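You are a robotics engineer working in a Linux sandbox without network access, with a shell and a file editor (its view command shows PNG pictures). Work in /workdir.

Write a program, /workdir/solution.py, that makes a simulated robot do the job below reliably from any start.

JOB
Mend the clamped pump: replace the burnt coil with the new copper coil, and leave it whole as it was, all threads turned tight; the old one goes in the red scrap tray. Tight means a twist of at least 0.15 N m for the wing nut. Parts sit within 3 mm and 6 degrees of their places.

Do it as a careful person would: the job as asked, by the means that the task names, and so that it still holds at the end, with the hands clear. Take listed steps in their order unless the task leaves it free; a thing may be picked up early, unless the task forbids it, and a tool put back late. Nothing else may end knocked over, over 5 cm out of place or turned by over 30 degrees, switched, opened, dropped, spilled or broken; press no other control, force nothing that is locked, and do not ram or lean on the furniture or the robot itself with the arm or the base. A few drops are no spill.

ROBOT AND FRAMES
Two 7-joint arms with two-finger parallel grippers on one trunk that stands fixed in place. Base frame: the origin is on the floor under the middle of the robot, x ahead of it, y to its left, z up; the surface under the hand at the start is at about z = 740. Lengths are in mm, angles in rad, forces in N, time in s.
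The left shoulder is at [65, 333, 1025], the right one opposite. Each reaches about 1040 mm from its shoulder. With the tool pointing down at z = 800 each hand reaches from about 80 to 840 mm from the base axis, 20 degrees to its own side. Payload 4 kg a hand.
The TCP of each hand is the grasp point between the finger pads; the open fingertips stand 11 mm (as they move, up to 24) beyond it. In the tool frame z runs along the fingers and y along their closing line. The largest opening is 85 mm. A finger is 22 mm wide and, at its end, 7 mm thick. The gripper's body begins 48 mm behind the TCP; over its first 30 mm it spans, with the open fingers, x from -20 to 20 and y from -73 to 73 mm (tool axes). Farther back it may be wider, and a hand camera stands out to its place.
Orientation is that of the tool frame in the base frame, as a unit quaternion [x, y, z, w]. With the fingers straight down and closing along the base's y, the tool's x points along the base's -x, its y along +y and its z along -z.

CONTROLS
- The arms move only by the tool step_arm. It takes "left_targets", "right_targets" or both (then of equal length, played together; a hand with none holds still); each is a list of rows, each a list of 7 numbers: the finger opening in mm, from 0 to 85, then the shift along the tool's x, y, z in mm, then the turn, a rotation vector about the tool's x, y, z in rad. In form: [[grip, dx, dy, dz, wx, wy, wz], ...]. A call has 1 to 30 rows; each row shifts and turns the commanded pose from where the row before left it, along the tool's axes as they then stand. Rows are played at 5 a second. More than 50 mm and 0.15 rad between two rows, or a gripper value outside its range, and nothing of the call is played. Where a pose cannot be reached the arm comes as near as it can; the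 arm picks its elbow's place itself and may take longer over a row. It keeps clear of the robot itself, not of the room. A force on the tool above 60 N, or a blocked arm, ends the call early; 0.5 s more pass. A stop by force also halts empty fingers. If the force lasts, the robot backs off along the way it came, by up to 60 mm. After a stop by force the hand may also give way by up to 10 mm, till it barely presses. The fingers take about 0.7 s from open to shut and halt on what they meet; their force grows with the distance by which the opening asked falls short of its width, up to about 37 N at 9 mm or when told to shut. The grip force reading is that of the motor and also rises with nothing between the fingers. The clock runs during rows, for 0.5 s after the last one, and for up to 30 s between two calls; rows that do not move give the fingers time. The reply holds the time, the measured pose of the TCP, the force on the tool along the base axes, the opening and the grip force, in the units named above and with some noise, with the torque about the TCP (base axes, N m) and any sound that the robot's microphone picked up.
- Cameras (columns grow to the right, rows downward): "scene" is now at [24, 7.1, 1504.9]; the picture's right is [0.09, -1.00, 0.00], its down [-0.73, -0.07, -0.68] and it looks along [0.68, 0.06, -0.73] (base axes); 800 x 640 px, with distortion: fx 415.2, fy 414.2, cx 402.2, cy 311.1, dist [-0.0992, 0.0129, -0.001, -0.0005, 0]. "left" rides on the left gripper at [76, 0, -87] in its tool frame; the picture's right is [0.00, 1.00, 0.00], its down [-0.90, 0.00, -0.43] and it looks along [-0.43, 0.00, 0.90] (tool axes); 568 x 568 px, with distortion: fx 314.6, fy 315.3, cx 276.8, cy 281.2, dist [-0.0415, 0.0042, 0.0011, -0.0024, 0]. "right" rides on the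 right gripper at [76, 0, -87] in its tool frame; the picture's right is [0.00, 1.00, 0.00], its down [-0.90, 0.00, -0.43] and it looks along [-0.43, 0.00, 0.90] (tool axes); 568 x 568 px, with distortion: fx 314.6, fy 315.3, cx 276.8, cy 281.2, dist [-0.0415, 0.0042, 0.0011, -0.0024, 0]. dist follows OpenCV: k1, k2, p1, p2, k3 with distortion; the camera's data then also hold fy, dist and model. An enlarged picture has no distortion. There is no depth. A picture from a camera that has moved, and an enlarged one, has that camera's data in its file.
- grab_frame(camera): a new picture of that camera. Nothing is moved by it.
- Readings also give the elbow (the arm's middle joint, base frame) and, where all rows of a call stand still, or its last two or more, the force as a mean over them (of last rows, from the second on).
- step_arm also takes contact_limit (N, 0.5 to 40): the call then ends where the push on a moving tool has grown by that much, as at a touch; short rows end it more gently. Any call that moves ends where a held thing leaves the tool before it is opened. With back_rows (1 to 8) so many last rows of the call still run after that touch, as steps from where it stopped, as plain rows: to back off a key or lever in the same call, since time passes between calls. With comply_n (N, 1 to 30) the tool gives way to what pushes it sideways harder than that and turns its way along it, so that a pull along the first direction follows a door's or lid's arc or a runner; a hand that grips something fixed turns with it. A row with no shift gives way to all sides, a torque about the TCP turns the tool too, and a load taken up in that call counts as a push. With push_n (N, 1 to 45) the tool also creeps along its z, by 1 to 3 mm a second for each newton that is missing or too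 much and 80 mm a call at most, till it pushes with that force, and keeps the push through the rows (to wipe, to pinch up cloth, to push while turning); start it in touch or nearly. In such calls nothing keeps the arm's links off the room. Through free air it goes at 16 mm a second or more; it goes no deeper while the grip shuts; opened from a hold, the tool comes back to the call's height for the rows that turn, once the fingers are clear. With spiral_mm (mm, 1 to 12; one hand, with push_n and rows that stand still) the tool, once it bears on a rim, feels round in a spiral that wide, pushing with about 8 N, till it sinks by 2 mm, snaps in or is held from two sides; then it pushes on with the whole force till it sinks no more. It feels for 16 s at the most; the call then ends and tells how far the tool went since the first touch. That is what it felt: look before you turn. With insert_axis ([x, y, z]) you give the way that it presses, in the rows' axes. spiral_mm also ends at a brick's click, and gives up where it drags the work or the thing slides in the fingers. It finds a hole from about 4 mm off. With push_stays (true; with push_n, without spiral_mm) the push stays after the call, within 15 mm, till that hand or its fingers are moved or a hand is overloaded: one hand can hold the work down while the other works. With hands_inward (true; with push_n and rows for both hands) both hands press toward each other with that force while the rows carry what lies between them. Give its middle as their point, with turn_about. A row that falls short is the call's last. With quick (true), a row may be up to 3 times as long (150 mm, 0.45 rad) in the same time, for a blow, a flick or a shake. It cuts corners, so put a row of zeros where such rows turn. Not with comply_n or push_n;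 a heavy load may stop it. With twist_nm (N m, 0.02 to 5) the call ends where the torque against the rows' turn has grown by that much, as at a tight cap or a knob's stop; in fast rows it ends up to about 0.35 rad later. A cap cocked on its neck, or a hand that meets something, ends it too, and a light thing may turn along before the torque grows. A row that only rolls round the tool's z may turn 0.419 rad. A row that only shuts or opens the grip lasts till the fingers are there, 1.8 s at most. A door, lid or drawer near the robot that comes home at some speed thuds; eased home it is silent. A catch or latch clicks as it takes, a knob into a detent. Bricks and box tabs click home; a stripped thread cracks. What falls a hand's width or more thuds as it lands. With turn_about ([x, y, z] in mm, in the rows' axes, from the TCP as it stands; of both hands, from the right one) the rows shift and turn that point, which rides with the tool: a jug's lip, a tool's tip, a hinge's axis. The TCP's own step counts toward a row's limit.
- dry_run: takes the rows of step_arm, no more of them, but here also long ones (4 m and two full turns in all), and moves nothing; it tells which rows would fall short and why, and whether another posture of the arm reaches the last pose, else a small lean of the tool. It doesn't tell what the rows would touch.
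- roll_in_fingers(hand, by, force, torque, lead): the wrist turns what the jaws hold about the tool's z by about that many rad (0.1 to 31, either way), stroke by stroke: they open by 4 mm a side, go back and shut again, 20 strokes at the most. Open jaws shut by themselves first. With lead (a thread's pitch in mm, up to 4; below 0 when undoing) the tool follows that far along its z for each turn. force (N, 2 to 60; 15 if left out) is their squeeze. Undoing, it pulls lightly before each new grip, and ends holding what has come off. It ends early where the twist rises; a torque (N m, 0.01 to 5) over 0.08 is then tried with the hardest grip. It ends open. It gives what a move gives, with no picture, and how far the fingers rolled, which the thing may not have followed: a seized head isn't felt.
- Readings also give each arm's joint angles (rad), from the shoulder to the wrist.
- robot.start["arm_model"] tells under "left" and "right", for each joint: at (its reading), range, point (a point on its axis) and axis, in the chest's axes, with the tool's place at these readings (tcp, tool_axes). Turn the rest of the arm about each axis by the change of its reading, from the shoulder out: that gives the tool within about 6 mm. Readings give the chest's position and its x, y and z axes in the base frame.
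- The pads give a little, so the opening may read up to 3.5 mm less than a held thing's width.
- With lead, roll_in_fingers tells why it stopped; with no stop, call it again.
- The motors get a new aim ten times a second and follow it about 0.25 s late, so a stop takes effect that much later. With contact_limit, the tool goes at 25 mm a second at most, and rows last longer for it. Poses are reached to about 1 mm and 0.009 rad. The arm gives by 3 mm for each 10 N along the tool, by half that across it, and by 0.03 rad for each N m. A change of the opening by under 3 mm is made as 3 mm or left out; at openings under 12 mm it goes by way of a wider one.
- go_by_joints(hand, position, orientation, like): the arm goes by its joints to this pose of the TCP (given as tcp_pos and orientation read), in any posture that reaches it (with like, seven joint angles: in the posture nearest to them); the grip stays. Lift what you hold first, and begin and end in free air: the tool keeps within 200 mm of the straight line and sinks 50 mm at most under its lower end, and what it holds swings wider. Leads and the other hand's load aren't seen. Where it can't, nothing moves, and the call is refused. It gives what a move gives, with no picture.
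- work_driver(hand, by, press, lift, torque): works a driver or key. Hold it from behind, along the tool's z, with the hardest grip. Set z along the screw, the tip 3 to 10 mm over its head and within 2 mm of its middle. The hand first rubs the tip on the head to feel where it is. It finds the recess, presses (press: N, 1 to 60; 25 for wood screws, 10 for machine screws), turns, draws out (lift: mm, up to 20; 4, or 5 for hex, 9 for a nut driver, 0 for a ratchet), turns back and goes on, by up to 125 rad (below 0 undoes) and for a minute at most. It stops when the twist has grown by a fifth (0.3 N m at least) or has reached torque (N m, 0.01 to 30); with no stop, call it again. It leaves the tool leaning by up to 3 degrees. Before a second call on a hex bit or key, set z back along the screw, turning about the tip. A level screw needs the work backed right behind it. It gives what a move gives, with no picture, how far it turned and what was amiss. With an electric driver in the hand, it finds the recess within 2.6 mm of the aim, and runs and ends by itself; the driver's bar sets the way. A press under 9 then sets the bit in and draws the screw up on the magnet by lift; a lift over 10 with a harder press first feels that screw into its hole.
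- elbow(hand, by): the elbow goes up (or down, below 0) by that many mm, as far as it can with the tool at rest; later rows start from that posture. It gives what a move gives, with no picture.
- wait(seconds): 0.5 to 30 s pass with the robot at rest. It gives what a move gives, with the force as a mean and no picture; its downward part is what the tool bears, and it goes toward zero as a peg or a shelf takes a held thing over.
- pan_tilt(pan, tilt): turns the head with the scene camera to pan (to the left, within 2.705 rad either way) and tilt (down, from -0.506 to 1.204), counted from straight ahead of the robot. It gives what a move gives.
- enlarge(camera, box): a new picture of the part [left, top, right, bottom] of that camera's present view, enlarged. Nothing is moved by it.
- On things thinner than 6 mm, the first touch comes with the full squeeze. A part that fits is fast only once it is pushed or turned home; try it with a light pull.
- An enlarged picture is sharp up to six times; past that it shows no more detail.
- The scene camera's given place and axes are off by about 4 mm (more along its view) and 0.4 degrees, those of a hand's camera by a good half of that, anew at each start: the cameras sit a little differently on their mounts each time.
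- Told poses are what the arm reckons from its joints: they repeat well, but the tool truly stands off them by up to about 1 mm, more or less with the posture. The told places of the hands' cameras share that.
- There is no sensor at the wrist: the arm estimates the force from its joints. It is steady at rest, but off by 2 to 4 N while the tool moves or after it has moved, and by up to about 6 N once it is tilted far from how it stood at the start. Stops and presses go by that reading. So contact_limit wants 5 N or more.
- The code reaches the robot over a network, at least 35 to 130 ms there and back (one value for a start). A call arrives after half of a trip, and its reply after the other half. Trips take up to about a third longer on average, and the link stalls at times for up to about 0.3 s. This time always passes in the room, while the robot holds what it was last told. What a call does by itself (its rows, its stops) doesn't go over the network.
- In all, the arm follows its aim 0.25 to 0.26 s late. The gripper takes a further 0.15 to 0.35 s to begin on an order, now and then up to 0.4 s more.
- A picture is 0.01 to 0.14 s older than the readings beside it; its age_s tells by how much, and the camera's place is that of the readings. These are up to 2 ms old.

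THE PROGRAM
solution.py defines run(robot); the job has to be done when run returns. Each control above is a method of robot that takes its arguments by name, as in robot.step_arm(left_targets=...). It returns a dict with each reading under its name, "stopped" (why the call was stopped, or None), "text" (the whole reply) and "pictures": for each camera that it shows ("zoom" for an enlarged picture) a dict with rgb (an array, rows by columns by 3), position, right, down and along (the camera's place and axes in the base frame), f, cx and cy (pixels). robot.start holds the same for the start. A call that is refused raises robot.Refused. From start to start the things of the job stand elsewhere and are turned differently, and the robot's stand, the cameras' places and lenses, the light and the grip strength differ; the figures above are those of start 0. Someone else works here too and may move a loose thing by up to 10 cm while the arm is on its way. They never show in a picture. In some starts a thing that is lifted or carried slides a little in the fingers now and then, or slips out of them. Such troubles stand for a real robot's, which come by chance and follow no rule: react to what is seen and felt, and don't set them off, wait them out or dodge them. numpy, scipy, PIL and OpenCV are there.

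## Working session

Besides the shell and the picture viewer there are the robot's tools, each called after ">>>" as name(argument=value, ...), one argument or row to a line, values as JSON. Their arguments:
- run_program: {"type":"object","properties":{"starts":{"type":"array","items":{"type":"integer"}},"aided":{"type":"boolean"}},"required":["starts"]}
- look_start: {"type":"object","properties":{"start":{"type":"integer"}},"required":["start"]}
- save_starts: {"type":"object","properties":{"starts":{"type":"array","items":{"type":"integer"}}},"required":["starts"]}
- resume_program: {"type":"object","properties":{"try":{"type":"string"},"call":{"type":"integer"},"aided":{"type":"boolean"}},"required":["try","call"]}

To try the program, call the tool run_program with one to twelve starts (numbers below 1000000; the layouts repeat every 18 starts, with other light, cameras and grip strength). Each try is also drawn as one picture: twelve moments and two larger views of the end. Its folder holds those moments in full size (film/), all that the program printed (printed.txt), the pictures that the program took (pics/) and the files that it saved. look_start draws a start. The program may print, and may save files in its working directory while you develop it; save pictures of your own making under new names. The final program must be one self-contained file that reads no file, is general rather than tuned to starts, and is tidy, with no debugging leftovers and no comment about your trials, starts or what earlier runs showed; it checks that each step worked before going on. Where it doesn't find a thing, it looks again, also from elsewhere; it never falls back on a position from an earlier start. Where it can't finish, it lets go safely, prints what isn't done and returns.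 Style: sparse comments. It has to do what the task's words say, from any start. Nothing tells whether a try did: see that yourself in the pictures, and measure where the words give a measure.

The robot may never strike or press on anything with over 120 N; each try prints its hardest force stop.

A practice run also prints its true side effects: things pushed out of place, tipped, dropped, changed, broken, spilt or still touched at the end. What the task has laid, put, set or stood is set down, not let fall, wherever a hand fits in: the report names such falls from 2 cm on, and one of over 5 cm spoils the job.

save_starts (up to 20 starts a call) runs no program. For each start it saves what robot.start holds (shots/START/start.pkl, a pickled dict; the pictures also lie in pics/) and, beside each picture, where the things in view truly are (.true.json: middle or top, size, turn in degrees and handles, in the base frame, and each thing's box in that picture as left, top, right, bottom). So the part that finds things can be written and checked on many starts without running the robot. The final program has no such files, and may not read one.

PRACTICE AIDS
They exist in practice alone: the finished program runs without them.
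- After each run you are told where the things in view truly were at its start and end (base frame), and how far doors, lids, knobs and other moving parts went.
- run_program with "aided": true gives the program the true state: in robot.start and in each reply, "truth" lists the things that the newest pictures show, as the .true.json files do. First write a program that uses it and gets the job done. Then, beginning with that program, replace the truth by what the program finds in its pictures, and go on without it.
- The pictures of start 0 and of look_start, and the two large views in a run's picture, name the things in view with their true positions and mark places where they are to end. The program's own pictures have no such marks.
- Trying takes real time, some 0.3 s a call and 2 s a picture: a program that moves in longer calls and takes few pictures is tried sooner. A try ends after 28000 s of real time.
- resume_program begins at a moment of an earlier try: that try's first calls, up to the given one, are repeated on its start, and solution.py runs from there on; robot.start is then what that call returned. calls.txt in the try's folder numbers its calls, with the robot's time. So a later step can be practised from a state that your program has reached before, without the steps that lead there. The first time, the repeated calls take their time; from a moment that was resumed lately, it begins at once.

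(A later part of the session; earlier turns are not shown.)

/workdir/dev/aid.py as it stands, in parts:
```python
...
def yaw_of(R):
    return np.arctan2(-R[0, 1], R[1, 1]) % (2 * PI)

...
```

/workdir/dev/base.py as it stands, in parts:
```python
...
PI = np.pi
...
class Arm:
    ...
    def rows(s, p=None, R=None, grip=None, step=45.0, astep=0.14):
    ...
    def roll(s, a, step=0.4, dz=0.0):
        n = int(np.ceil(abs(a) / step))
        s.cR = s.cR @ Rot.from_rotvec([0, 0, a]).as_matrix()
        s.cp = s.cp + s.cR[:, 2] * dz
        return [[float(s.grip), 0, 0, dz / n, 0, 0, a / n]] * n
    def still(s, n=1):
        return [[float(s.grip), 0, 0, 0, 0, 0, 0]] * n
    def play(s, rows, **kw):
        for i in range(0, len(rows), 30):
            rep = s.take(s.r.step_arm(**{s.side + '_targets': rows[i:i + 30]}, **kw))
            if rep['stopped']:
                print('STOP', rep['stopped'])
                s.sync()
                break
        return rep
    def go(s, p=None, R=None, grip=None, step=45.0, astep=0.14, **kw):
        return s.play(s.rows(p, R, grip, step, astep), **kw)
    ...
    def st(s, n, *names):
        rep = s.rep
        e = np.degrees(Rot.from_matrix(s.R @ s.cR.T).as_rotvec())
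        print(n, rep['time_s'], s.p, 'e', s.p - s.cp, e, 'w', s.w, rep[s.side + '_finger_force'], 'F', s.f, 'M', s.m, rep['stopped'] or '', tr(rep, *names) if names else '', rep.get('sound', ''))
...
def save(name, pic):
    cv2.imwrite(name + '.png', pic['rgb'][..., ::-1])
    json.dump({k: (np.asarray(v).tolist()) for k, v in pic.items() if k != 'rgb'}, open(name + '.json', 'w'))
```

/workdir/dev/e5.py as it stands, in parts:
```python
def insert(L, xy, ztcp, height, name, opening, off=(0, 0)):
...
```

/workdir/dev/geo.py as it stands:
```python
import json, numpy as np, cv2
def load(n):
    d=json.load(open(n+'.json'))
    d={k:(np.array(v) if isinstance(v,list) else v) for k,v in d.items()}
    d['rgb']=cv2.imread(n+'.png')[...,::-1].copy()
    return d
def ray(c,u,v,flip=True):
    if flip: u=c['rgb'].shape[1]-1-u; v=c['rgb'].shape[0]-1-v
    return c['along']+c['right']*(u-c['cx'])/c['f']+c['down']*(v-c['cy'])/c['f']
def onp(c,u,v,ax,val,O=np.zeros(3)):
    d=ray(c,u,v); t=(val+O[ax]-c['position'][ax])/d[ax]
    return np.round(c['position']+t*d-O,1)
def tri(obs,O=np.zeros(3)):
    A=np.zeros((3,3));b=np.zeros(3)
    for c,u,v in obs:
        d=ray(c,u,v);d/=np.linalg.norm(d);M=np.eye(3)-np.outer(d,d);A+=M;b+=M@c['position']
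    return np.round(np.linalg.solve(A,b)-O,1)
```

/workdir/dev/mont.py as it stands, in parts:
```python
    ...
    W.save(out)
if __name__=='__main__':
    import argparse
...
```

```bash
cd /workdir; cat > dev/e6.py <<'EOF'
def run(robot):
    L = Arm(robot, 'left')
    N = L.p.copy()
    L.st('start', 'wing nut')
    for k in range(18):
        z0 = L.p[2]
        if k < 2:
            L.go(L.cp - [0, 0, 1.5]); L.st('press', 'wing nut')
        L.play(L.roll(PI, 0.2 if k < 10 else 0.08, dz=0.0)[:30] if k < 10 else L.roll(PI, 0.11), twist_nm=0.3); L.st('turn %d' % k, 'wing nut')
        if L.rep['stopped']:
            print(L.rep['text'])
            break
        if k < 3:
            z1 = L.p[2]; c = L.cp.copy()
            L.play(L.rows([c[0], c[1], z1 + 2.5], step=2) + L.still()); L.st('pull', 'wing nut')
            free = L.p[2] - z1 > 1.2
            L.go([c[0], c[1], z1])
        z = L.p[2]
        L.go(grip=16)
        L.st('open', 'wing nut')
        L.play(L.rows(L.cp + [0, 0, 13]) + L.still() + L.roll(-PI) + L.still() + L.rows([N[0], N[1], z], step=7))
        L.go(grip=0)
    for i in range(8):
        L.play(L.roll(0.03) + L.still(3)); L.st('more', 'wing nut'); print(np.degrees(yaw_of(L.R)))
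    print(L.rep['text'])
    L.go(grip=16); L.st('open', 'wing nut')
    L.go(L.cp + [0, 0, 30]); L.st('up', 'wing nut')
    print([t for t in L.rep['truth'] if t['name'] == 'wing nut'])
EOF
cat dev/base.py dev/aid.py dev/e6.py > solution.py
```

```text
(no output)
```

>>> resume_program(
  try="006_start9",
  call=392,
  aided=true,
)

```text
start 9: the program ran to its end; ended at 871 s after 59 calls; force stops 2, the hardest at 73 N; side effects: none; picture: runs/007_start9/film.png
truly, at the start (base frame, mm): copper coil middle [668.0, 121.0, 783.0], turned -90.0 degrees; new copper coil middle [493.0, 77.0, 759.0], turned -71.0 degrees; terminal bridge middle [668.0, 100.0, 807.0], turned -90.0 degrees; rotor housing middle [668.0, 100.0, 833.0], turned -90.0 degrees; seal ring middle [668.0, 100.0, 848.0], turned -90.0 degrees; volute cover middle [654.0, 100.0, 875.0], turned -90.0 degrees; wing nut middle [668.0, 153.0, 867.0], turned -90.0 degrees; wing nut middle [668.0, 47.0, 867.0], turned -90.0 degrees; burnt coil middle [668.0, 79.0, 783.0], turned -90.0 degrees; red scrap tray top [728.0, -120.0, 744.0], turned -90.0 degrees; thumb nut middle [576.0, 473.0, 759.0], turned -90.0 degrees; rotor middle [688.0, 410.0, 824.0], turned -90.0 degrees; thumb nut middle [576.0, 523.0, 759.0], turned -90.0 degrees; spinner cap middle [631.0, 515.0, 763.0], turned -90.0 degrees; link plug middle [688.0, 465.0, 766.0], turned -90.0 degrees
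truly, at the end (base frame, mm): copper coil middle [668.0, 121.0, 783.0], turned -90.0 degrees; new copper coil middle [668.0, 79.0, 783.0], turned -89.0 degrees; terminal bridge middle [750.0, 125.0, 747.0], turned -77.0 degrees; rotor housing middle [337.0, 228.0, 760.0], turned -77.0 degrees; pump impeller middle [337.0, 228.0, 767.0], turned -76.0 degrees; seal ring middle [337.0, 228.0, 775.0], turned -77.0 degrees; volute cover middle [427.0, 231.0, 763.0], turned -93.0 degrees; wing nut middle [758.0, 252.0, 746.0], turned -118.0 degrees; wing nut middle [561.0, 309.0, 749.0], turned 0.0 degrees; burnt coil middle [401.0, -20.0, 759.0], turned -90.0 degrees; red scrap tray top [728.0, -120.0, 744.0], turned -90.0 degrees; pump leaflet middle [936.0, 84.0, 873.0], turned -93.0 degrees; rotor middle [688.0, 410.0, 824.0], turned -90.0 degrees; fan capacitor middle [756.0, 403.0, 767.0], turned -90.0 degrees; red scrap tray middle [728.0, -120.0, 757.0], turned -90.0 degrees; yellow wound pole middle [756.0, 455.0, 777.0], turned -90.0 degrees
  0.  ]  [(758.0, 252.0, 746.0, -118.0, 90), (561.0, 309.0, 749.0, 0.0, 0)] 
108.55092032802585
more 865.2 [675.  160.1 901.7] e [-0.4 -0.1 -0.4] [0.05 0.03 0.26] w 0.0 28.1 F [-1.  -0.3 -0.8] M [ 0.07 -0.33  0.  ]  [(758.0, 252.0, 746.0, -118.0, 90), (561.0, 309.0, 749.0, 0.0, 0)] 
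107.08470641768349
more 866.6 [675.8 159.7 901.4] e [ 0.4 -0.5 -0.7] [0.2  0.22 0.1 ] w 0.0 28.1 F [-1.3 -0.1  1.2] M [-0.13 -0.39 -0.03]  [(758.0, 252.0, 746.0, -118.0, 90), (561.0, 309.0, 749.0, 0.0, 0)] 
105.2056530420089
more 868.0 [675.8 159.7 902.3] e [ 0.4 -0.5  0.2] [0.21 0.22 0.01] w 0.0 28.7 F [-1.2 -0.7  0.5] M [ 0.09 -0.44 -0.05]  [(758.0, 252.0, 746.0, -118.0, 90), (561.0, 309.0, 749.0, 0.0, 0)] 
103.39619558883537
more 869.4 [675.8 159.7 902.2] e [ 0.4 -0.5  0.1] [0.23 0.22 0.26] w 0.0 27.4 F [-2.1  0.1  2.3] M [-0.15 -0.5   0.03]  [(758.0, 252.0, 746.0, -118.0, 90), (561.0, 309.0, 749.0, 0.0, 0)] 
101.92906808496554
time_s: 869.4
left_tcp_pos: [675.8, 159.7, 902.2]
left_orientation: [0.777, -0.63, -0.005, 0.006]
left_ft_force: [-2.1, 0.1, 2.3]
left_mean force: [-2.04, 0.0, 2.31]
left_moment: [-0.15, -0.5, 0.03]
left_grip_width: 0.0
left_finger_force: 27.4
left_joint angles: [0.585, 1.033, 0.946, 0.885, -0.775, 1.522, 1.459]
left_elbow: [367.9, 136.1, 1236.0]
right_tcp_pos: [350.0, -350.3, 1099.7]
right_orientation: [-0.001, 1.0, 0.0, 0.0]
right_ft_force: [1.3, -2.3, -1.2]
right_mean force: [1.28, -2.18, -1.1]
right_moment: [0.26, 0.08, 0.07]
right_grip_width: 85.1
right_finger_force: 0.1
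right_joint angles: [1.04, -0.143, 0.979, 1.759, 0.12, 1.464, 3.065]
right_elbow: [39.0, -382.0, 1442.0]
left joints allow a turn about the tool's z of: [1.745, -4.538]
chest position: [0.1, 0.1, 1024.8]
chest axes: [[1.0, 0.0, 0.0], [0.0, 1.0, 0.0], [0.0, 0.0, 1.0]]
head pan, tilt: [-0.094, 0.916]
stops so far: 2, the hardest at 73 N
open 870.5 [675.8 159.7 902.3] e [ 0.4 -0.5  0.2] [ 0.23  0.22 -0.22] w 16.0 0.0 F [-2.   0.1  1.7] M [-0.16 -0.52  0.12]  [(758.0, 252.0, 746.0, -118.0, 90), (561.0, 309.0, 749.0, 0.0, 0)] 
up 871.3 [675.8 160.2 932. ] e [ 0.4  0.  -0.1] [ 0.06  0.2  -0.22] w 16.0 0.0 F [-1.7  0.4 -1.6] M [-0.08 -0.39 -0.06]  [(758.0, 252.0, 746.0, -118.0, 90), (561.0, 309.0, 749.0, 0.0, 0)] 
[{'name': 'wing nut', 'centre': [758.0, 252.0, 746.0], 'size': [14.0, 31.0, 18.0], 'yaw': -118.0, 'tilt': 90, 'foot_top_z': [735.0, 758.0]}, {'name': 'wing nut', 'centre': [561.0, 309.0, 749.0], 'size': [14.0, 31.0, 18.0], 'yaw': 0.0, 'tilt': 0, 'foot_top_z': [740.0, 758.0]}]
```

```bash
cd /workdir; cat > dev/v1.py <<'EOF'
import numpy as np, cv2
from scipy.spatial.transform import Rotation as Rot
PI = np.pi

def unit(v):
    return v / np.linalg.norm(v, axis=-1, keepdims=True)

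def frame(p=(0, 0, 0), R=None):
    T = np.eye(4)
    T[:3, 3] = p
    if R is not None:
        T[:3, :3] = R
    return T

def turn(v):
    return Rot.from_rotvec(v).as_matrix()

def apply(T, pts):
    return np.asarray(pts, float) @ T[:3, :3].T + T[:3, 3]

inv = np.linalg.inv
ALONG_X = np.array([[0., 0, 1], [1, 0, 0], [0, 1, 0]])

class Prism:
    def __init__(self, outline, z0, z1, axes=np.eye(3), hole=False, n=None):
        a = np.array(outline, float)
        b = np.roll(a, -1, 0)
        if np.sum(a[:, 0] * b[:, 1] - a[:, 1] * b[:, 0]) < 0:
            a = a[::-1]
            b = np.roll(a, -1, 0)
        k = len(a)
        side = unit(np.c_[b[:, 1] - a[:, 1], a[:, 0] - b[:, 0], np.zeros(k)])
        up = np.tile([0., 0, 1], (k, 1))
        lo_a, lo_b, hi_a, hi_b = (np.c_[q, np.full(k, z)] for z in (z0, z1) for q in (a, b))
        self.hole = hole
        self.normals = np.r_[side, up[:1], -up[:1]] @ axes.T
        self.offsets = np.r_[np.sum(side * lo_a, 1), z1, -z0]
        self.corners = np.r_[lo_a, hi_a] @ axes.T
        if hole:
            e = [(hi_a, hi_b, up, up, np.zeros(k)), (lo_a, lo_b, -up, -up, np.zeros(k))]
        else:
            e = [(hi_a, hi_b, side, up, np.zeros(k)), (lo_a, lo_b, side, -up, np.zeros(k)),
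                 (lo_a, hi_a, side, np.roll(side, 1, 0), np.full(k, k > 8))]
        self.edges = [np.concatenate([x[i] for x in e]) @ axes.T for i in range(4)] + [np.concatenate([x[4] for x in e]) > 0]

def box(x, y, hx, hy, z0, z1, **kw):
    return Prism([(x - hx, y - hy), (x + hx, y - hy), (x + hx, y + hy), (x - hx, y + hy)], z0, z1, **kw)

def disc(x, y, r, z0, z1, sides=None, phase=0.0, **kw):
    sides = sides or (16 if r < 5 else 24 if r < 12 else 40)
    t = np.arange(sides) * 2 * PI / sides + phase
    r = r * (1 + (0.33 * (PI / sides) ** 2 if sides > 8 else 0))
    return Prism(np.c_[x + r * np.cos(t), y + r * np.sin(t)], z0, z1, **kw)

class Model:
    def __init__(self, prisms, spacing=2.0, counts=None):
        self.solids = [p for p in prisms if not p.hole]
        a, b, n1, n2, smooth = (np.concatenate([p.edges[i] for p in prisms]) for i in range(5))
        self.counts = np.maximum(1, np.round(np.linalg.norm(b - a, axis=1) / spacing)).astype(int) if counts is None else counts
        i = np.repeat(np.arange(len(a)), self.counts)
        t = np.concatenate([(np.arange(c) + 0.5) / c for c in self.counts])[:, None]
        self.pts, self.tan = a[i] + t * (b - a)[i], unit(b - a)[i]
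        self.n1, self.n2, self.smooth = n1[i], n2[i], smooth[i]

    def hides(self, pts, eye, slack=0.2):
        out = np.zeros(len(pts), bool)
        for s in self.solids:
            depth = pts @ s.normals.T - s.offsets + slack
            rate = (eye - pts) @ s.normals.T
            t = -depth / np.where(np.abs(rate) < 1e-9, 1e-9, rate)
            out |= np.where(rate <= -1e-9, t, 0).max(1) < np.where(rate > -1e-9, t, 1).min(1)
        return out

    def seen(self, eye):
        f1, f2 = (np.sum((eye - self.pts) * n, 1) > 0 for n in (self.n1, self.n2))
        i = np.flatnonzero(np.where(self.smooth, f1 != f2, f1 | f2))
        return i[~self.hides(self.pts[i], eye)]
EOF
cat > dev/dims.py <<'EOF'
import sys; sys.path.insert(0,'/workdir/dev')
from v1 import *
from geo import load
D=dict(plx=56,ply=85,plz=10,bx=47,by=77,br=4.6,bz=13,bsx=26,bsy=63,bsz=24,pr=6.5,pz=96,sr=3,sz=126,lx=9,ly=7,lz=92,wy=1.5,wx=17,wz=60,
 cf=2,cwx=17,cwy=15,chx=9.5,chy=7.5,
 brx=17,bry=38,brz=9,bhx=9.5,bhy=7.5,ty=26,tw=3,tx=23,tz0=1.5,tz1=2.5,
 canr=13,flr=28,fl0=23.5,fl1=31,earr=9,ear0=23.5,earh=3.5,armx=7,arm1=31,rr=26.5,rri=21.5,impr=5.5,impz=54,vr=16,vt=1.2,v0=38,v1=52,
 cr=28,cz=22,inr=14,inb=15,inb0=40,inh=11,lugr=9,lugz=6,lugx=7,lugh=3.5,outr=8,outz=12,
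 hr=7,hz=8,hh=3.3,wt=1.5,w1=14,w1z=8,w0z=2,w2=15.5,w3=9.5,w4=5.5)
def parts(d):
    class o: pass
    o.__dict__; g=type('g',(),d)
    m={}
    m['base']=[box(0,0,g.plx,g.ply,0,g.plz),box(0,0,g.bsx,g.bsy,g.plz,g.bsz),box(0,0,g.wx,g.wy,g.bsz,g.wz)]
    for s in(-1,1):
        m['base']+=[disc(t*g.bx,s*g.by,g.br,g.plz,g.bz,sides=6) for t in(-1,1)]+[disc(0,53*s,g.pr,g.bsz,g.pz),disc(0,53*s,g.sr,g.pz,g.sz),box(0,21*s,g.lx,g.ly,g.bsz,g.lz)]
    m['coil']=[box(0,0,19,17,0,g.cf),box(0,0,19,17,38-g.cf,38),box(0,0,g.chx,g.chy,0,38,hole=True),
      Prism([(sx*(g.cwx-6+6*np.cos(t)),sy*(g.cwy-6+6*np.sin(t))) for sx,sy in[(1,1),(-1,1),(-1,-1),(1,-1)] for t in np.linspace(0,PI/2,5)[::sx*sy]],g.cf,38-g.cf)]
    m['bridge']=[box(0,0,g.brx,g.bry,0,g.brz)]+[box(0,21*s,g.bhx,g.bhy,0,g.brz,hole=True) for s in(-1,1)]+[box(0,g.ty*s,g.tx,g.tw,g.tz0,g.tz1) for s in(-1,1)]
    m['housing']=[disc(0,0,g.canr,0,g.fl0),disc(0,0,g.flr,g.fl0,g.fl1),box(0,0,g.armx,47,g.fl0,g.arm1),disc(0,0,g.rr,g.fl1,39),disc(0,0,g.rri,g.fl1,39,hole=True),disc(0,0,g.impr,g.v0,g.impz),box(0,0,g.vr,g.vt,g.v0,g.v1),box(0,0,g.vt,g.vr,g.v0,g.v1)]
    for s in(-1,1): m['housing']+=[disc(0,53*s,g.earr,g.ear0,39),disc(0,53*s,g.earh,g.ear0,39,hole=True)]
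    m['cover']=[disc(0,0,g.cr,0,g.cz),disc(0,0,g.inr,g.cz,46),disc(0,0,g.inb,g.inb0,g.inb0+2),disc(0,0,g.inh,0,46,hole=True),box(0,0,g.lugx,48,0,g.lugz),disc(0,g.outz,g.outr,-56,-20,axes=ALONG_X)]
    for s in(-1,1): m['cover']+=[disc(0,53*s,g.lugr,0,g.lugz),disc(0,53*s,g.lugh,0,g.lugz,hole=True)]
    AY=np.array([[1.,0,0],[0,0,-1],[0,1,0]])
    m['nut']=[disc(0,0,g.hr,0,g.hz),disc(0,0,g.hh,0,g.hz,hole=True)]+[Prism([(s*g.w4,g.w0z),(s*g.w1,g.w1z),(s*g.w2,18),(s*g.w3,18),(s*g.w4,g.hz)],-g.wt,g.wt,axes=AY) for s in(-1,1)]
    return m
def at(x,y,z,yaw=0): return frame((x,y,z),turn([0,0,np.radians(yaw)]))
def scene(name):
    P=lambda y,z:(668,100+y,740+z,0)
    s=[('base','base',P(0,0)),('coil','coil',P(21,24)),('coil','burnt',P(-21,24)),('bridge','bridge',P(0,62)),('housing','housing',P(0,73)),('cover','cover',P(0,112))]
    if name[0] in 'ABCDE': return s[:6-'ABCDE'.index(name[0])]
    return [dict(cov=('cover','tcover',(442,230,740,-1)),hou=('housing','thousing',(331,229,740,0)),bri=('bridge','tbridge',(441,379,740,0)),bur=('coil','tburnt',(400,-20,740,0)),new=('coil','tnew',(493,77,740,19)),nut=('nut','tnut',(561,258,740,90)))[name[:3]]]
names=[a+str(i) for a in['A','B','C','D','E','cov','hou','bri','bur','new','nut'] for i in range(4)]
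pics={n:load('/workdir/runs/005_start9/'+n) for n in names}
def camT(c): return frame(c['position'],np.c_[c['right'],c['down'],c['along']])
def proj(c,T,pts):
    q=apply(inv(T),pts); return np.c_[c['cx']+c['f']*q[:,0]/q[:,2],c['cy']+c['f']*q[:,1]/q[:,2]]
def dT(v): return frame(v[:3],turn(np.array(v[3:])/100))
import pickle,os
keys=list(D); inst=sorted({i for n in names for _,i,_ in scene(n)}-{'base'})
X0=np.r_[[D[k] for k in keys],np.zeros(6),np.zeros(3*len(inst)),np.zeros(3*len(names))]
sig=np.r_[np.full(len(keys),2.),3,3,3,.5,.5,.5,np.full(3*len(inst),1.5),np.full(3*len(names),.5)]
counts={k:Model(v).counts for k,v in parts(D).items()}
_c={}
def models(x):
    k=x[:len(keys)].tobytes()
    if k not in _c:
        if len(_c)>100:_c.clear()
        _c[k]={a:Model(v,counts=counts[a]) for a,v in parts(dict(zip(keys,x))).items()}
    return _c[k]
def poses(x,n):
    o=len(keys); c=pics[n]; j=o+6+3*len(inst)+3*names.index(n)
    C=frame(x[j:j+3])@camT(c)@dT(x[o:o+6]); out=[]
    for m,i,p in scene(n):
        e=np.zeros(3) if i=='base' else x[o+6+3*inst.index(i):][:3]
        out.append((m,at(p[0]+e[0],p[1]+e[1],p[2],p[3]+e[2])))
    return C,out
def vis(x,n):
    M=models(x);C,ps=poses(x,n);out=[]
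    for a,(m,T) in enumerate(ps):
        i=M[m].seen(apply(inv(T),C[:3,3])); w=apply(T,M[m].pts[i])
        for b,(m2,T2) in enumerate(ps):
            if a!=b:
                h=M[m2].hides(apply(inv(T2),w),apply(inv(T2),C[:3,3])); i=i[~h];w=w[~h]
        out.append(i)
    return out
def uvs(x,n,idx,tan=False):
    M=models(x);C,ps=poses(x,n)
    return proj(pics[n],C,np.concatenate([apply(T,M[m].pts[i]+(0.1*M[m].tan[i] if tan else 0)) for (m,T),i in zip(ps,idx)]))
def draw(x,n,k=2):
    im=cv2.resize(pics[n]['rgb'],None,fx=k,fy=k,interpolation=cv2.INTER_CUBIC)
    for u,v in uvs(x,n,vis(x,n)): cv2.circle(im,(int(((u+.5)*k-.5)*16),int(((v+.5)*k-.5)*16)),20,(0,255,0),-1,cv2.LINE_AA,4)
    return im
def match(n,uv,nr,r):
    im=cv2.GaussianBlur(np.sqrt(pics[n]['rgb'].astype(np.float32)/255)*255,(0,0),0.8)
    s=np.arange(-r-1,r+1.01,0.5);t=nr[:,::-1]*[1,-1]
    pr=sum(cv2.remap(im,*( (uv[:,None]+s[:,None]*nr[:,None]+a*t[:,None]).astype(np.float32).transpose(2,0,1)),cv2.INTER_LINEAR,borderMode=cv2.BORDER_REPLICATE) for a in(-1.5,0,1.5))/3
    g=np.linalg.norm(pr[:,2:]-pr[:,:-2],axis=2);s=s[1:-1]
    pk=(g[:,1:-1]>=g[:,2:])&(g[:,1:-1]>g[:,:-2])
    sc=pk*np.minimum(g[:,1:-1],25)*np.exp(-(s[1:-1]/r*1.3)**2);j=sc.argmax(1)+1;i=np.arange(len(j))
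    a,b,c=g[i,j-1],g[i,j],g[i,j+1]
    off=s[j]+0.25*(a-c)/np.minimum(a-2*b+c,-1e-6)
    w=(sc.max(1)>3)*np.minimum(b/15,1)*((uv>3)&(uv<564)).all(1)
    return np.where(w>0,off,0),w
def solve(x,r,free):
    H=np.diag(1/sig**2)*20;b=H@(X0-x);res=[]
    xs={k:x+np.eye(len(x))[k]*0.01 for k in free}
    for n in names:
        idx=vis(x,n);uv=uvs(x,n,idx);t=unit(uvs(x,n,idx,True)-uv);nr=t[:,::-1]*[1,-1]
        off,w=match(n,uv,nr,r);w=w/(1+(off/(r*.4))**2)
        J=np.zeros((len(uv),len(x)))
        j0=len(keys)+6+3*len(inst)
        for k in free:
            if k>=j0 and (k-j0)//3!=names.index(n):continue
            J[:,k]=np.sum((uvs(xs[k],n,idx)-uv)*nr,1)/0.01
        H+=J.T@(J*w[:,None]);b+=J.T@(w*off);res.append(np.abs(off[w>0]))
    x=x.copy();x[free]+=np.linalg.solve(H[np.ix_(free,free)],b[free]);print(r,np.median(np.concatenate(res)),x[len(keys):][:6].round(2),flush=True)
    return x
if __name__=='__main__':
    x=X0.copy();nk=len(keys)
    for r in(14,12,10,8): x=solve(x,r,list(range(nk,len(x))))
    for r in(8,8,6,6,5,4,4,3,3,3): x=solve(x,r,list(range(len(x))))
    print({k:round(float(v),2) for k,v in zip(keys,x)})
    print(x[nk+6+3*len(inst):].reshape(-1,3).std(0))
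    np.save('/tmp/x.npy',x)
EOF
cd dev; time python3 dims.py; python3 -c "
from dims import *
x=np.load('/tmp/x.npy')
cv2.imwrite('/tmp/m.png',np.vstack([np.hstack([draw(x,n) for n in r]) for r in[['E1','B3']]])[...,::-1])"
```

```text
14 3.5660038888454437 [-0.04 -0.44 -2.18 -0.14  0.19 -0.24]
12 2.397129811346531 [ 0.23 -0.83 -3.48 -0.28  0.2  -0.39]
10 1.534625655040145 [ 0.35 -1.08 -4.05 -0.36  0.22 -0.45]
8 1.1823578625917435 [ 0.35 -1.05 -4.24 -0.32  0.23 -0.49]
8 1.0477829687297344 [ 0.3  -1.14 -3.6  -0.33  0.26 -0.48]
8 0.8257990330457687 [ 0.3  -0.93 -3.38 -0.21  0.26 -0.48]
6 0.6892631649971008 [ 0.3  -0.64 -3.26 -0.07  0.27 -0.48]
6 0.5882342457771301 [ 0.31 -0.57 -3.22 -0.04  0.26 -0.48]
5 0.5568459182977676 [ 0.31 -0.55 -3.19 -0.02  0.26 -0.48]
4 0.5340457819402218 [ 0.3  -0.54 -3.17 -0.02  0.27 -0.49]
4 0.5218994226306677 [ 0.3  -0.52 -3.16 -0.01  0.27 -0.49]
3 0.5014664016198367 [ 0.29 -0.49 -3.14  0.01  0.27 -0.5 ]
3 0.4846259234473109 [ 0.3  -0.46 -3.12  0.02  0.27 -0.51]
3 0.47678847797214985 [ 0.3  -0.44 -3.12  0.03  0.27 -0.51]
{'plx': 54.75, 'ply': 84.76, 'plz': 9.2, 'bx': 45.99, 'by': 76.06, 'br': 4.86, 'bz': 12.44, 'bsx': 25.88, 'bsy': 62.36, 'bsz': 23.3, 'pr': 6.33, 'pz': 95.97, 'sr': 2.84, 'sz': 126.61, 'lx': 8.85, 'ly': 6.73, 'lz': 89.66, 'wy': 1.99, 'wx': 16.76, 'wz': 61.79, 'cf': 1.77, 'cwx': 17.47, 'cwy': 15.63, 'chx': 9.4, 'chy': 7.46, 'brx': 16.95, 'bry': 37.89, 'brz': 8.83, 'bhx': 9.73, 'bhy': 7.83, 'ty': 27.01, 'tw': 2.98, 'tx': 23.04, 'tz0': 4.38, 'tz1': 4.76, 'canr': 13.17, 'flr': 27.73, 'fl0': 23.48, 'fl1': 31.58, 'earr': 8.88, 'ear0': 23.49, 'earh': 3.34, 'armx': 6.87, 'arm1': 30.67, 'rr': 26.45, 'rri': 21.14, 'impr': 6.06, 'impz': 51.07, 'vr': 16.49, 'vt': 1.32, 'v0': 38.0, 'v1': 49.35, 'cr': 27.97, 'cz': 21.76, 'inr': 13.89, 'inb':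 15.21, 'inb0': 39.52, 'inh': 10.79, 'lugr': 9.01, 'lugz': 5.68, 'lugx': 7.01, 'lugh': 3.37, 'outr': 8.47, 'outz': 10.63, 'hr': 6.75, 'hz': 8.08, 'hh': 3.58, 'wt': 1.35, 'w1': 13.81, 'w1z': 8.32, 'w0z': 2.0, 'w2': 15.32, 'w3': 9.41, 'w4': 5.36}
[0.56527402 0.42053441 0.22995569]
real	0m34.293s
user	0m52.145s
sys	0m0.633s
```

View /tmp/m.png

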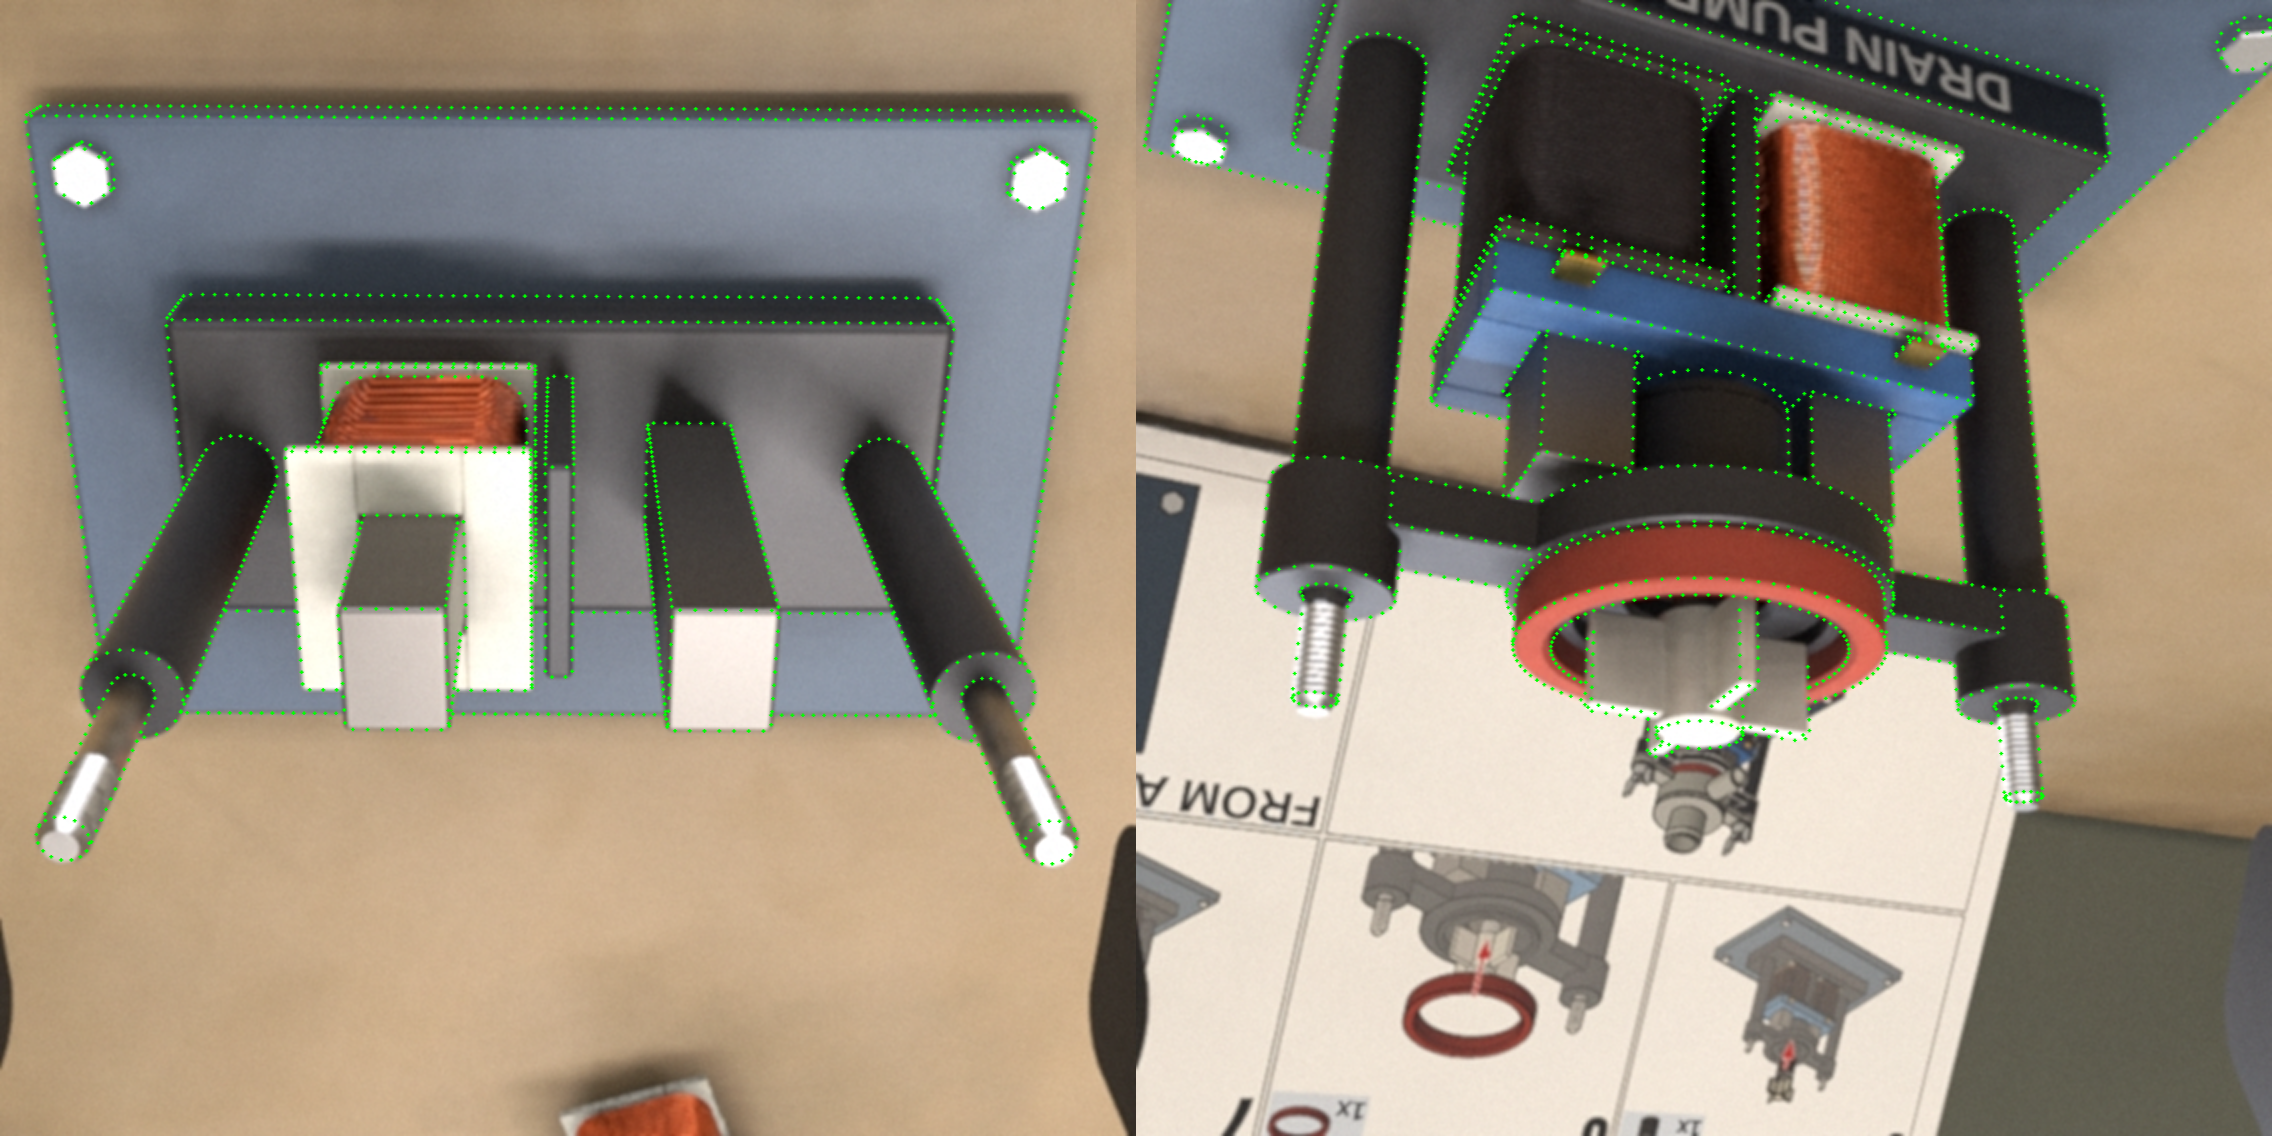

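```bash
cd /workdir/dev; python3 -c "
from dims import *
x=np.load('/tmp/x.npy')
im=np.vstack([np.hstack([draw(x,n) for n in r]) for r in[['cov0','hou2','nut2'],['cov2','bri2','nut1']]])[...,::-1]
cv2.imwrite('/tmp/m.png',cv2.resize(im,None,fx=.6,fy=.6,interpolation=cv2.INTER_AREA))
print(inst); print(x[len(keys)+6:][:3*len(inst)].reshape(-1,3).round(2)); print(dict(zip(names,x[len(keys)+6+3*len(inst):].reshape(-1,3).round(1).tolist())))"
```

```text
['bridge', 'burnt', 'coil', 'cover', 'housing', 'tbridge', 'tburnt', 'tcover', 'thousing', 'tnew', 'tnut']
[[ 0.    0.04  0.09]
 [-0.01  0.11  0.02]
 [ 0.01 -0.    0.02]
 [ 0.1   0.02  0.07]
 [ 0.08 -0.    0.05]
 [-1.67  0.48  0.3 ]
 [-0.99  0.8   0.02]
 [-1.93  0.61  0.6 ]
 [-1.83  0.83  0.17]
 [-1.36  0.66  0.3 ]
 [ 0.39 -0.14  0.21]]
{'A0': [0.5, -0.2, -0.3], 'A1': [0.7, -0.6, -0.4], 'A2': [1.2, -0.4, -0.1], 'A3': [0.9, -0.8, 0.4], 'B0': [0.7, -0.1, 0.1], 'B1': [0.7, -0.8, -0.1], 'B2': [1.3, -0.6, 0.2], 'B3': [0.7, -1.2, 0.7], 'C0': [0.7, -0.1, -0.2], 'C1': [0.9, -0.8, -0.1], 'C2': [1.3, -0.5, 0.3], 'C3': [0.9, -0.9, 0.3], 'D0': [0.8, -0.4, -0.1], 'D1': [0.9, -0.8, 0.1], 'D2': [1.2, -0.8, 0.3], 'D3': [0.8, -0.9, 0.4], 'E0': [0.8, -0.4, -0.1], 'E1': [1.1, -0.9, -0.0], 'E2': [1.6, -0.7, 0.2], 'E3': [0.9, -1.3, 0.5], 'cov0': [-0.1, 0.1, -0.0], 'cov1': [0.1, -0.2, 0.0], 'cov2': [0.1, -0.0, -0.2], 'cov3': [0.1, 0.0, 0.0], 'hou0': [-0.2, 0.2, 0.2], 'hou1': [0.1, -0.3, -0.1], 'hou2': [0.0, 0.0, -0.5], 'hou3': [0.3, -0.0, -0.1], 'bri0': [-0.2, 0.1, 0.1], 'bri1': [0.2, -0.1, -0.1], 'bri2': [-0.1, -0.0, -0.2], 'bri3': [0.3, 0.0, -0.1], 'bur0': [-0.3, -0.1, 0.2], 'bur1': [-0.0, -0.3, 0.2], 'bur2': [0.2, 0.2, 0.0], 'bur3': [0.2, 0.2, -0.0], 'new0': [-0.0, -0.3, -0.1], 'new1': [-0.3, 0.8, 0.0], 'new2': [0.3, -0.2, -0.2], 'new3': [0.1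, -0.3, -0.1], 'nut0': [-1.1, -0.2, 0.1], 'nut1': [-0.3, 0.3, 0.1], 'nut2': [-0.0, -0.0, 0.0], 'nut3': [1.4, -0.1, -0.0]}
```

View /tmp/m.png

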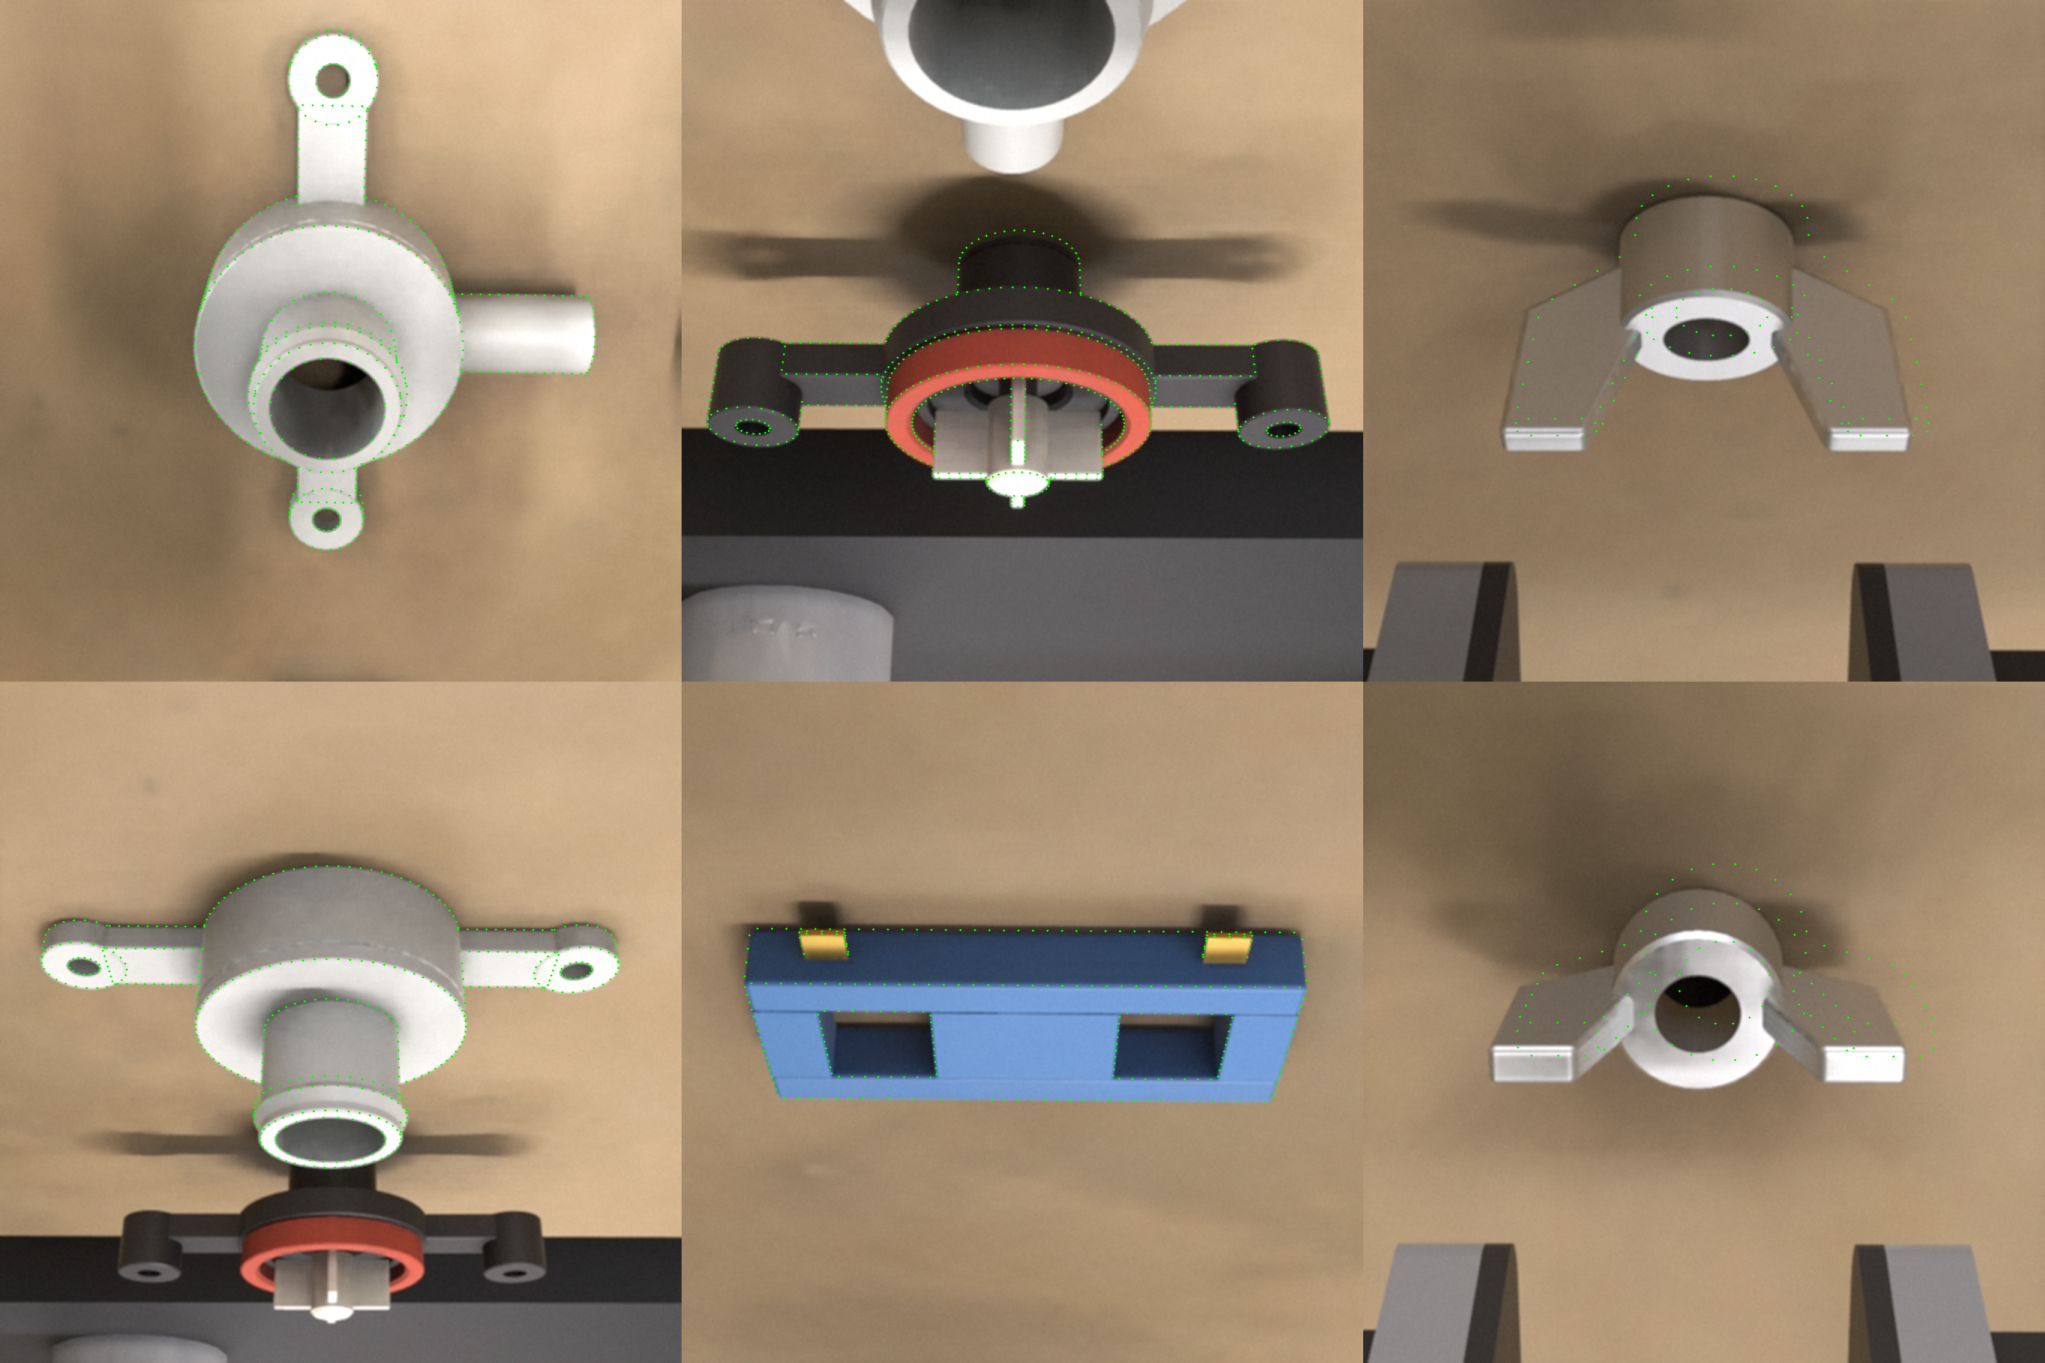

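```bash
cd /workdir/dev; sed -i 's/(561,258,740,90)/(559.3,258.9,740,90)/; s/(442,230,740,-1)/(440,230.6,740,-0.4)/; s/(331,229,740,0)/(329.2,229.8,740,0)/; s/(441,379,740,0)/(439.3,379.5,740,0)/' dims.py; python3 dims.py | tail -3; python3 -c "
from dims import *
x=np.load('/tmp/x.npy')
ims=[draw(x,n,1) for n in ['nut0','nut1','nut2']]
def tip(w): return 11 + np.sqrt(57.5**2 - (w / 2 - 5.7)**2) - 44
def hand(w):
    t=tip(w);h=w/2;out=[]
    for s in(-1,1):
        out.append(box(0,s*(h+3.5),11,3.5,t-37.5,t))
        out.append(Prism([(s*(h+7),t-8),(s*(h+12),t-12),(s*(h+18),t-40),(s*(h+31),t-55),(s*(h+31),t-68),(s*(h+1),t-55),(s*(h+1),t-37)],-13.5,13.5,axes=ALONG_X))
        out.append(Prism([(s*(h+1),t-42),(s*(h+12),t-42),(s*20,-80),(s*7,-80)],-20,20,axes=ALONG_X))
    out.append(box(0,0,20,37,-100,-48))
    return Model(out,1.5)
Tc=frame((76,0,-87),np.c_[[0,1,0],[-.9022,0,-.4313],[-.4313,0,.9022]])@dT(x[len(keys):][:6])
for n,w in[('003_start9/s1',85),('003_start9/s3',20),('005_start9/ter_lift',34)]:
    c=load('/workdir/runs/'+n);K=np.array([[c['f'],0,c['cx']],[0,c['fy'],c['cy']],[0,0,1]])
    im=cv2.undistort(c['rgb'],K,c['dist']);im=(255*(im/255)**.6).astype(np.uint8)
    M=hand(w)
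    for u,v in proj(c,Tc,M.pts[M.seen(Tc[:3,3])]): cv2.circle(im,(int(u*16),int(v*16)),10,(0,255,0),-1,cv2.LINE_AA,4)
    ims.append(im)
cv2.imwrite('/tmp/m.png',np.vstack([np.hstack(ims[:3]),np.hstack(ims[3:])])[...,::-1])
"
```

```text
3 0.4775802604854107 [ 0.43 -0.54 -3.12  0.01  0.25 -0.51]
{'plx': 54.75, 'ply': 84.76, 'plz': 9.2, 'bx': 45.98, 'by': 76.06, 'br': 4.86, 'bz': 12.44, 'bsx': 25.88, 'bsy': 62.36, 'bsz': 23.29, 'pr': 6.33, 'pz': 95.95, 'sr': 2.84, 'sz': 126.58, 'lx': 8.85, 'ly': 6.73, 'lz': 89.64, 'wy': 2.0, 'wx': 16.77, 'wz': 61.78, 'cf': 1.78, 'cwx': 17.47, 'cwy': 15.64, 'chx': 9.4, 'chy': 7.47, 'brx': 16.95, 'bry': 37.9, 'brz': 8.79, 'bhx': 9.73, 'bhy': 7.83, 'ty': 27.02, 'tw': 2.98, 'tx': 23.04, 'tz0': 4.39, 'tz1': 4.74, 'canr': 13.18, 'flr': 27.74, 'fl0': 23.47, 'fl1': 31.57, 'earr': 8.89, 'ear0': 23.48, 'earh': 3.34, 'armx': 6.88, 'arm1': 30.66, 'rr': 26.46, 'rri': 21.14, 'impr': 5.72, 'impz': 52.26, 'vr': 16.5, 'vt': 1.32, 'v0': 38.0, 'v1': 49.34, 'cr': 27.98, 'cz': 21.74, 'inr': 13.89, 'inb': 15.22, 'inb0': 39.5, 'inh': 10.79, 'lugr': 9.01, 'lugz': 5.66, 'lugx': 7.01, 'lugh': 3.37, 'outr': 8.47, 'outz': 10.62, 'hr': 6.66, 'hz': 9.11, 'hh': 3.3, 'wt': 1.5, 'w1': 14.05, 'w1z': 7.64, 'w0z': 2.51, 'w2': 15.12, 'w3': 9.32, 'w4': 5.05}
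[0.49438037 0.43697871 0.23736243]
```

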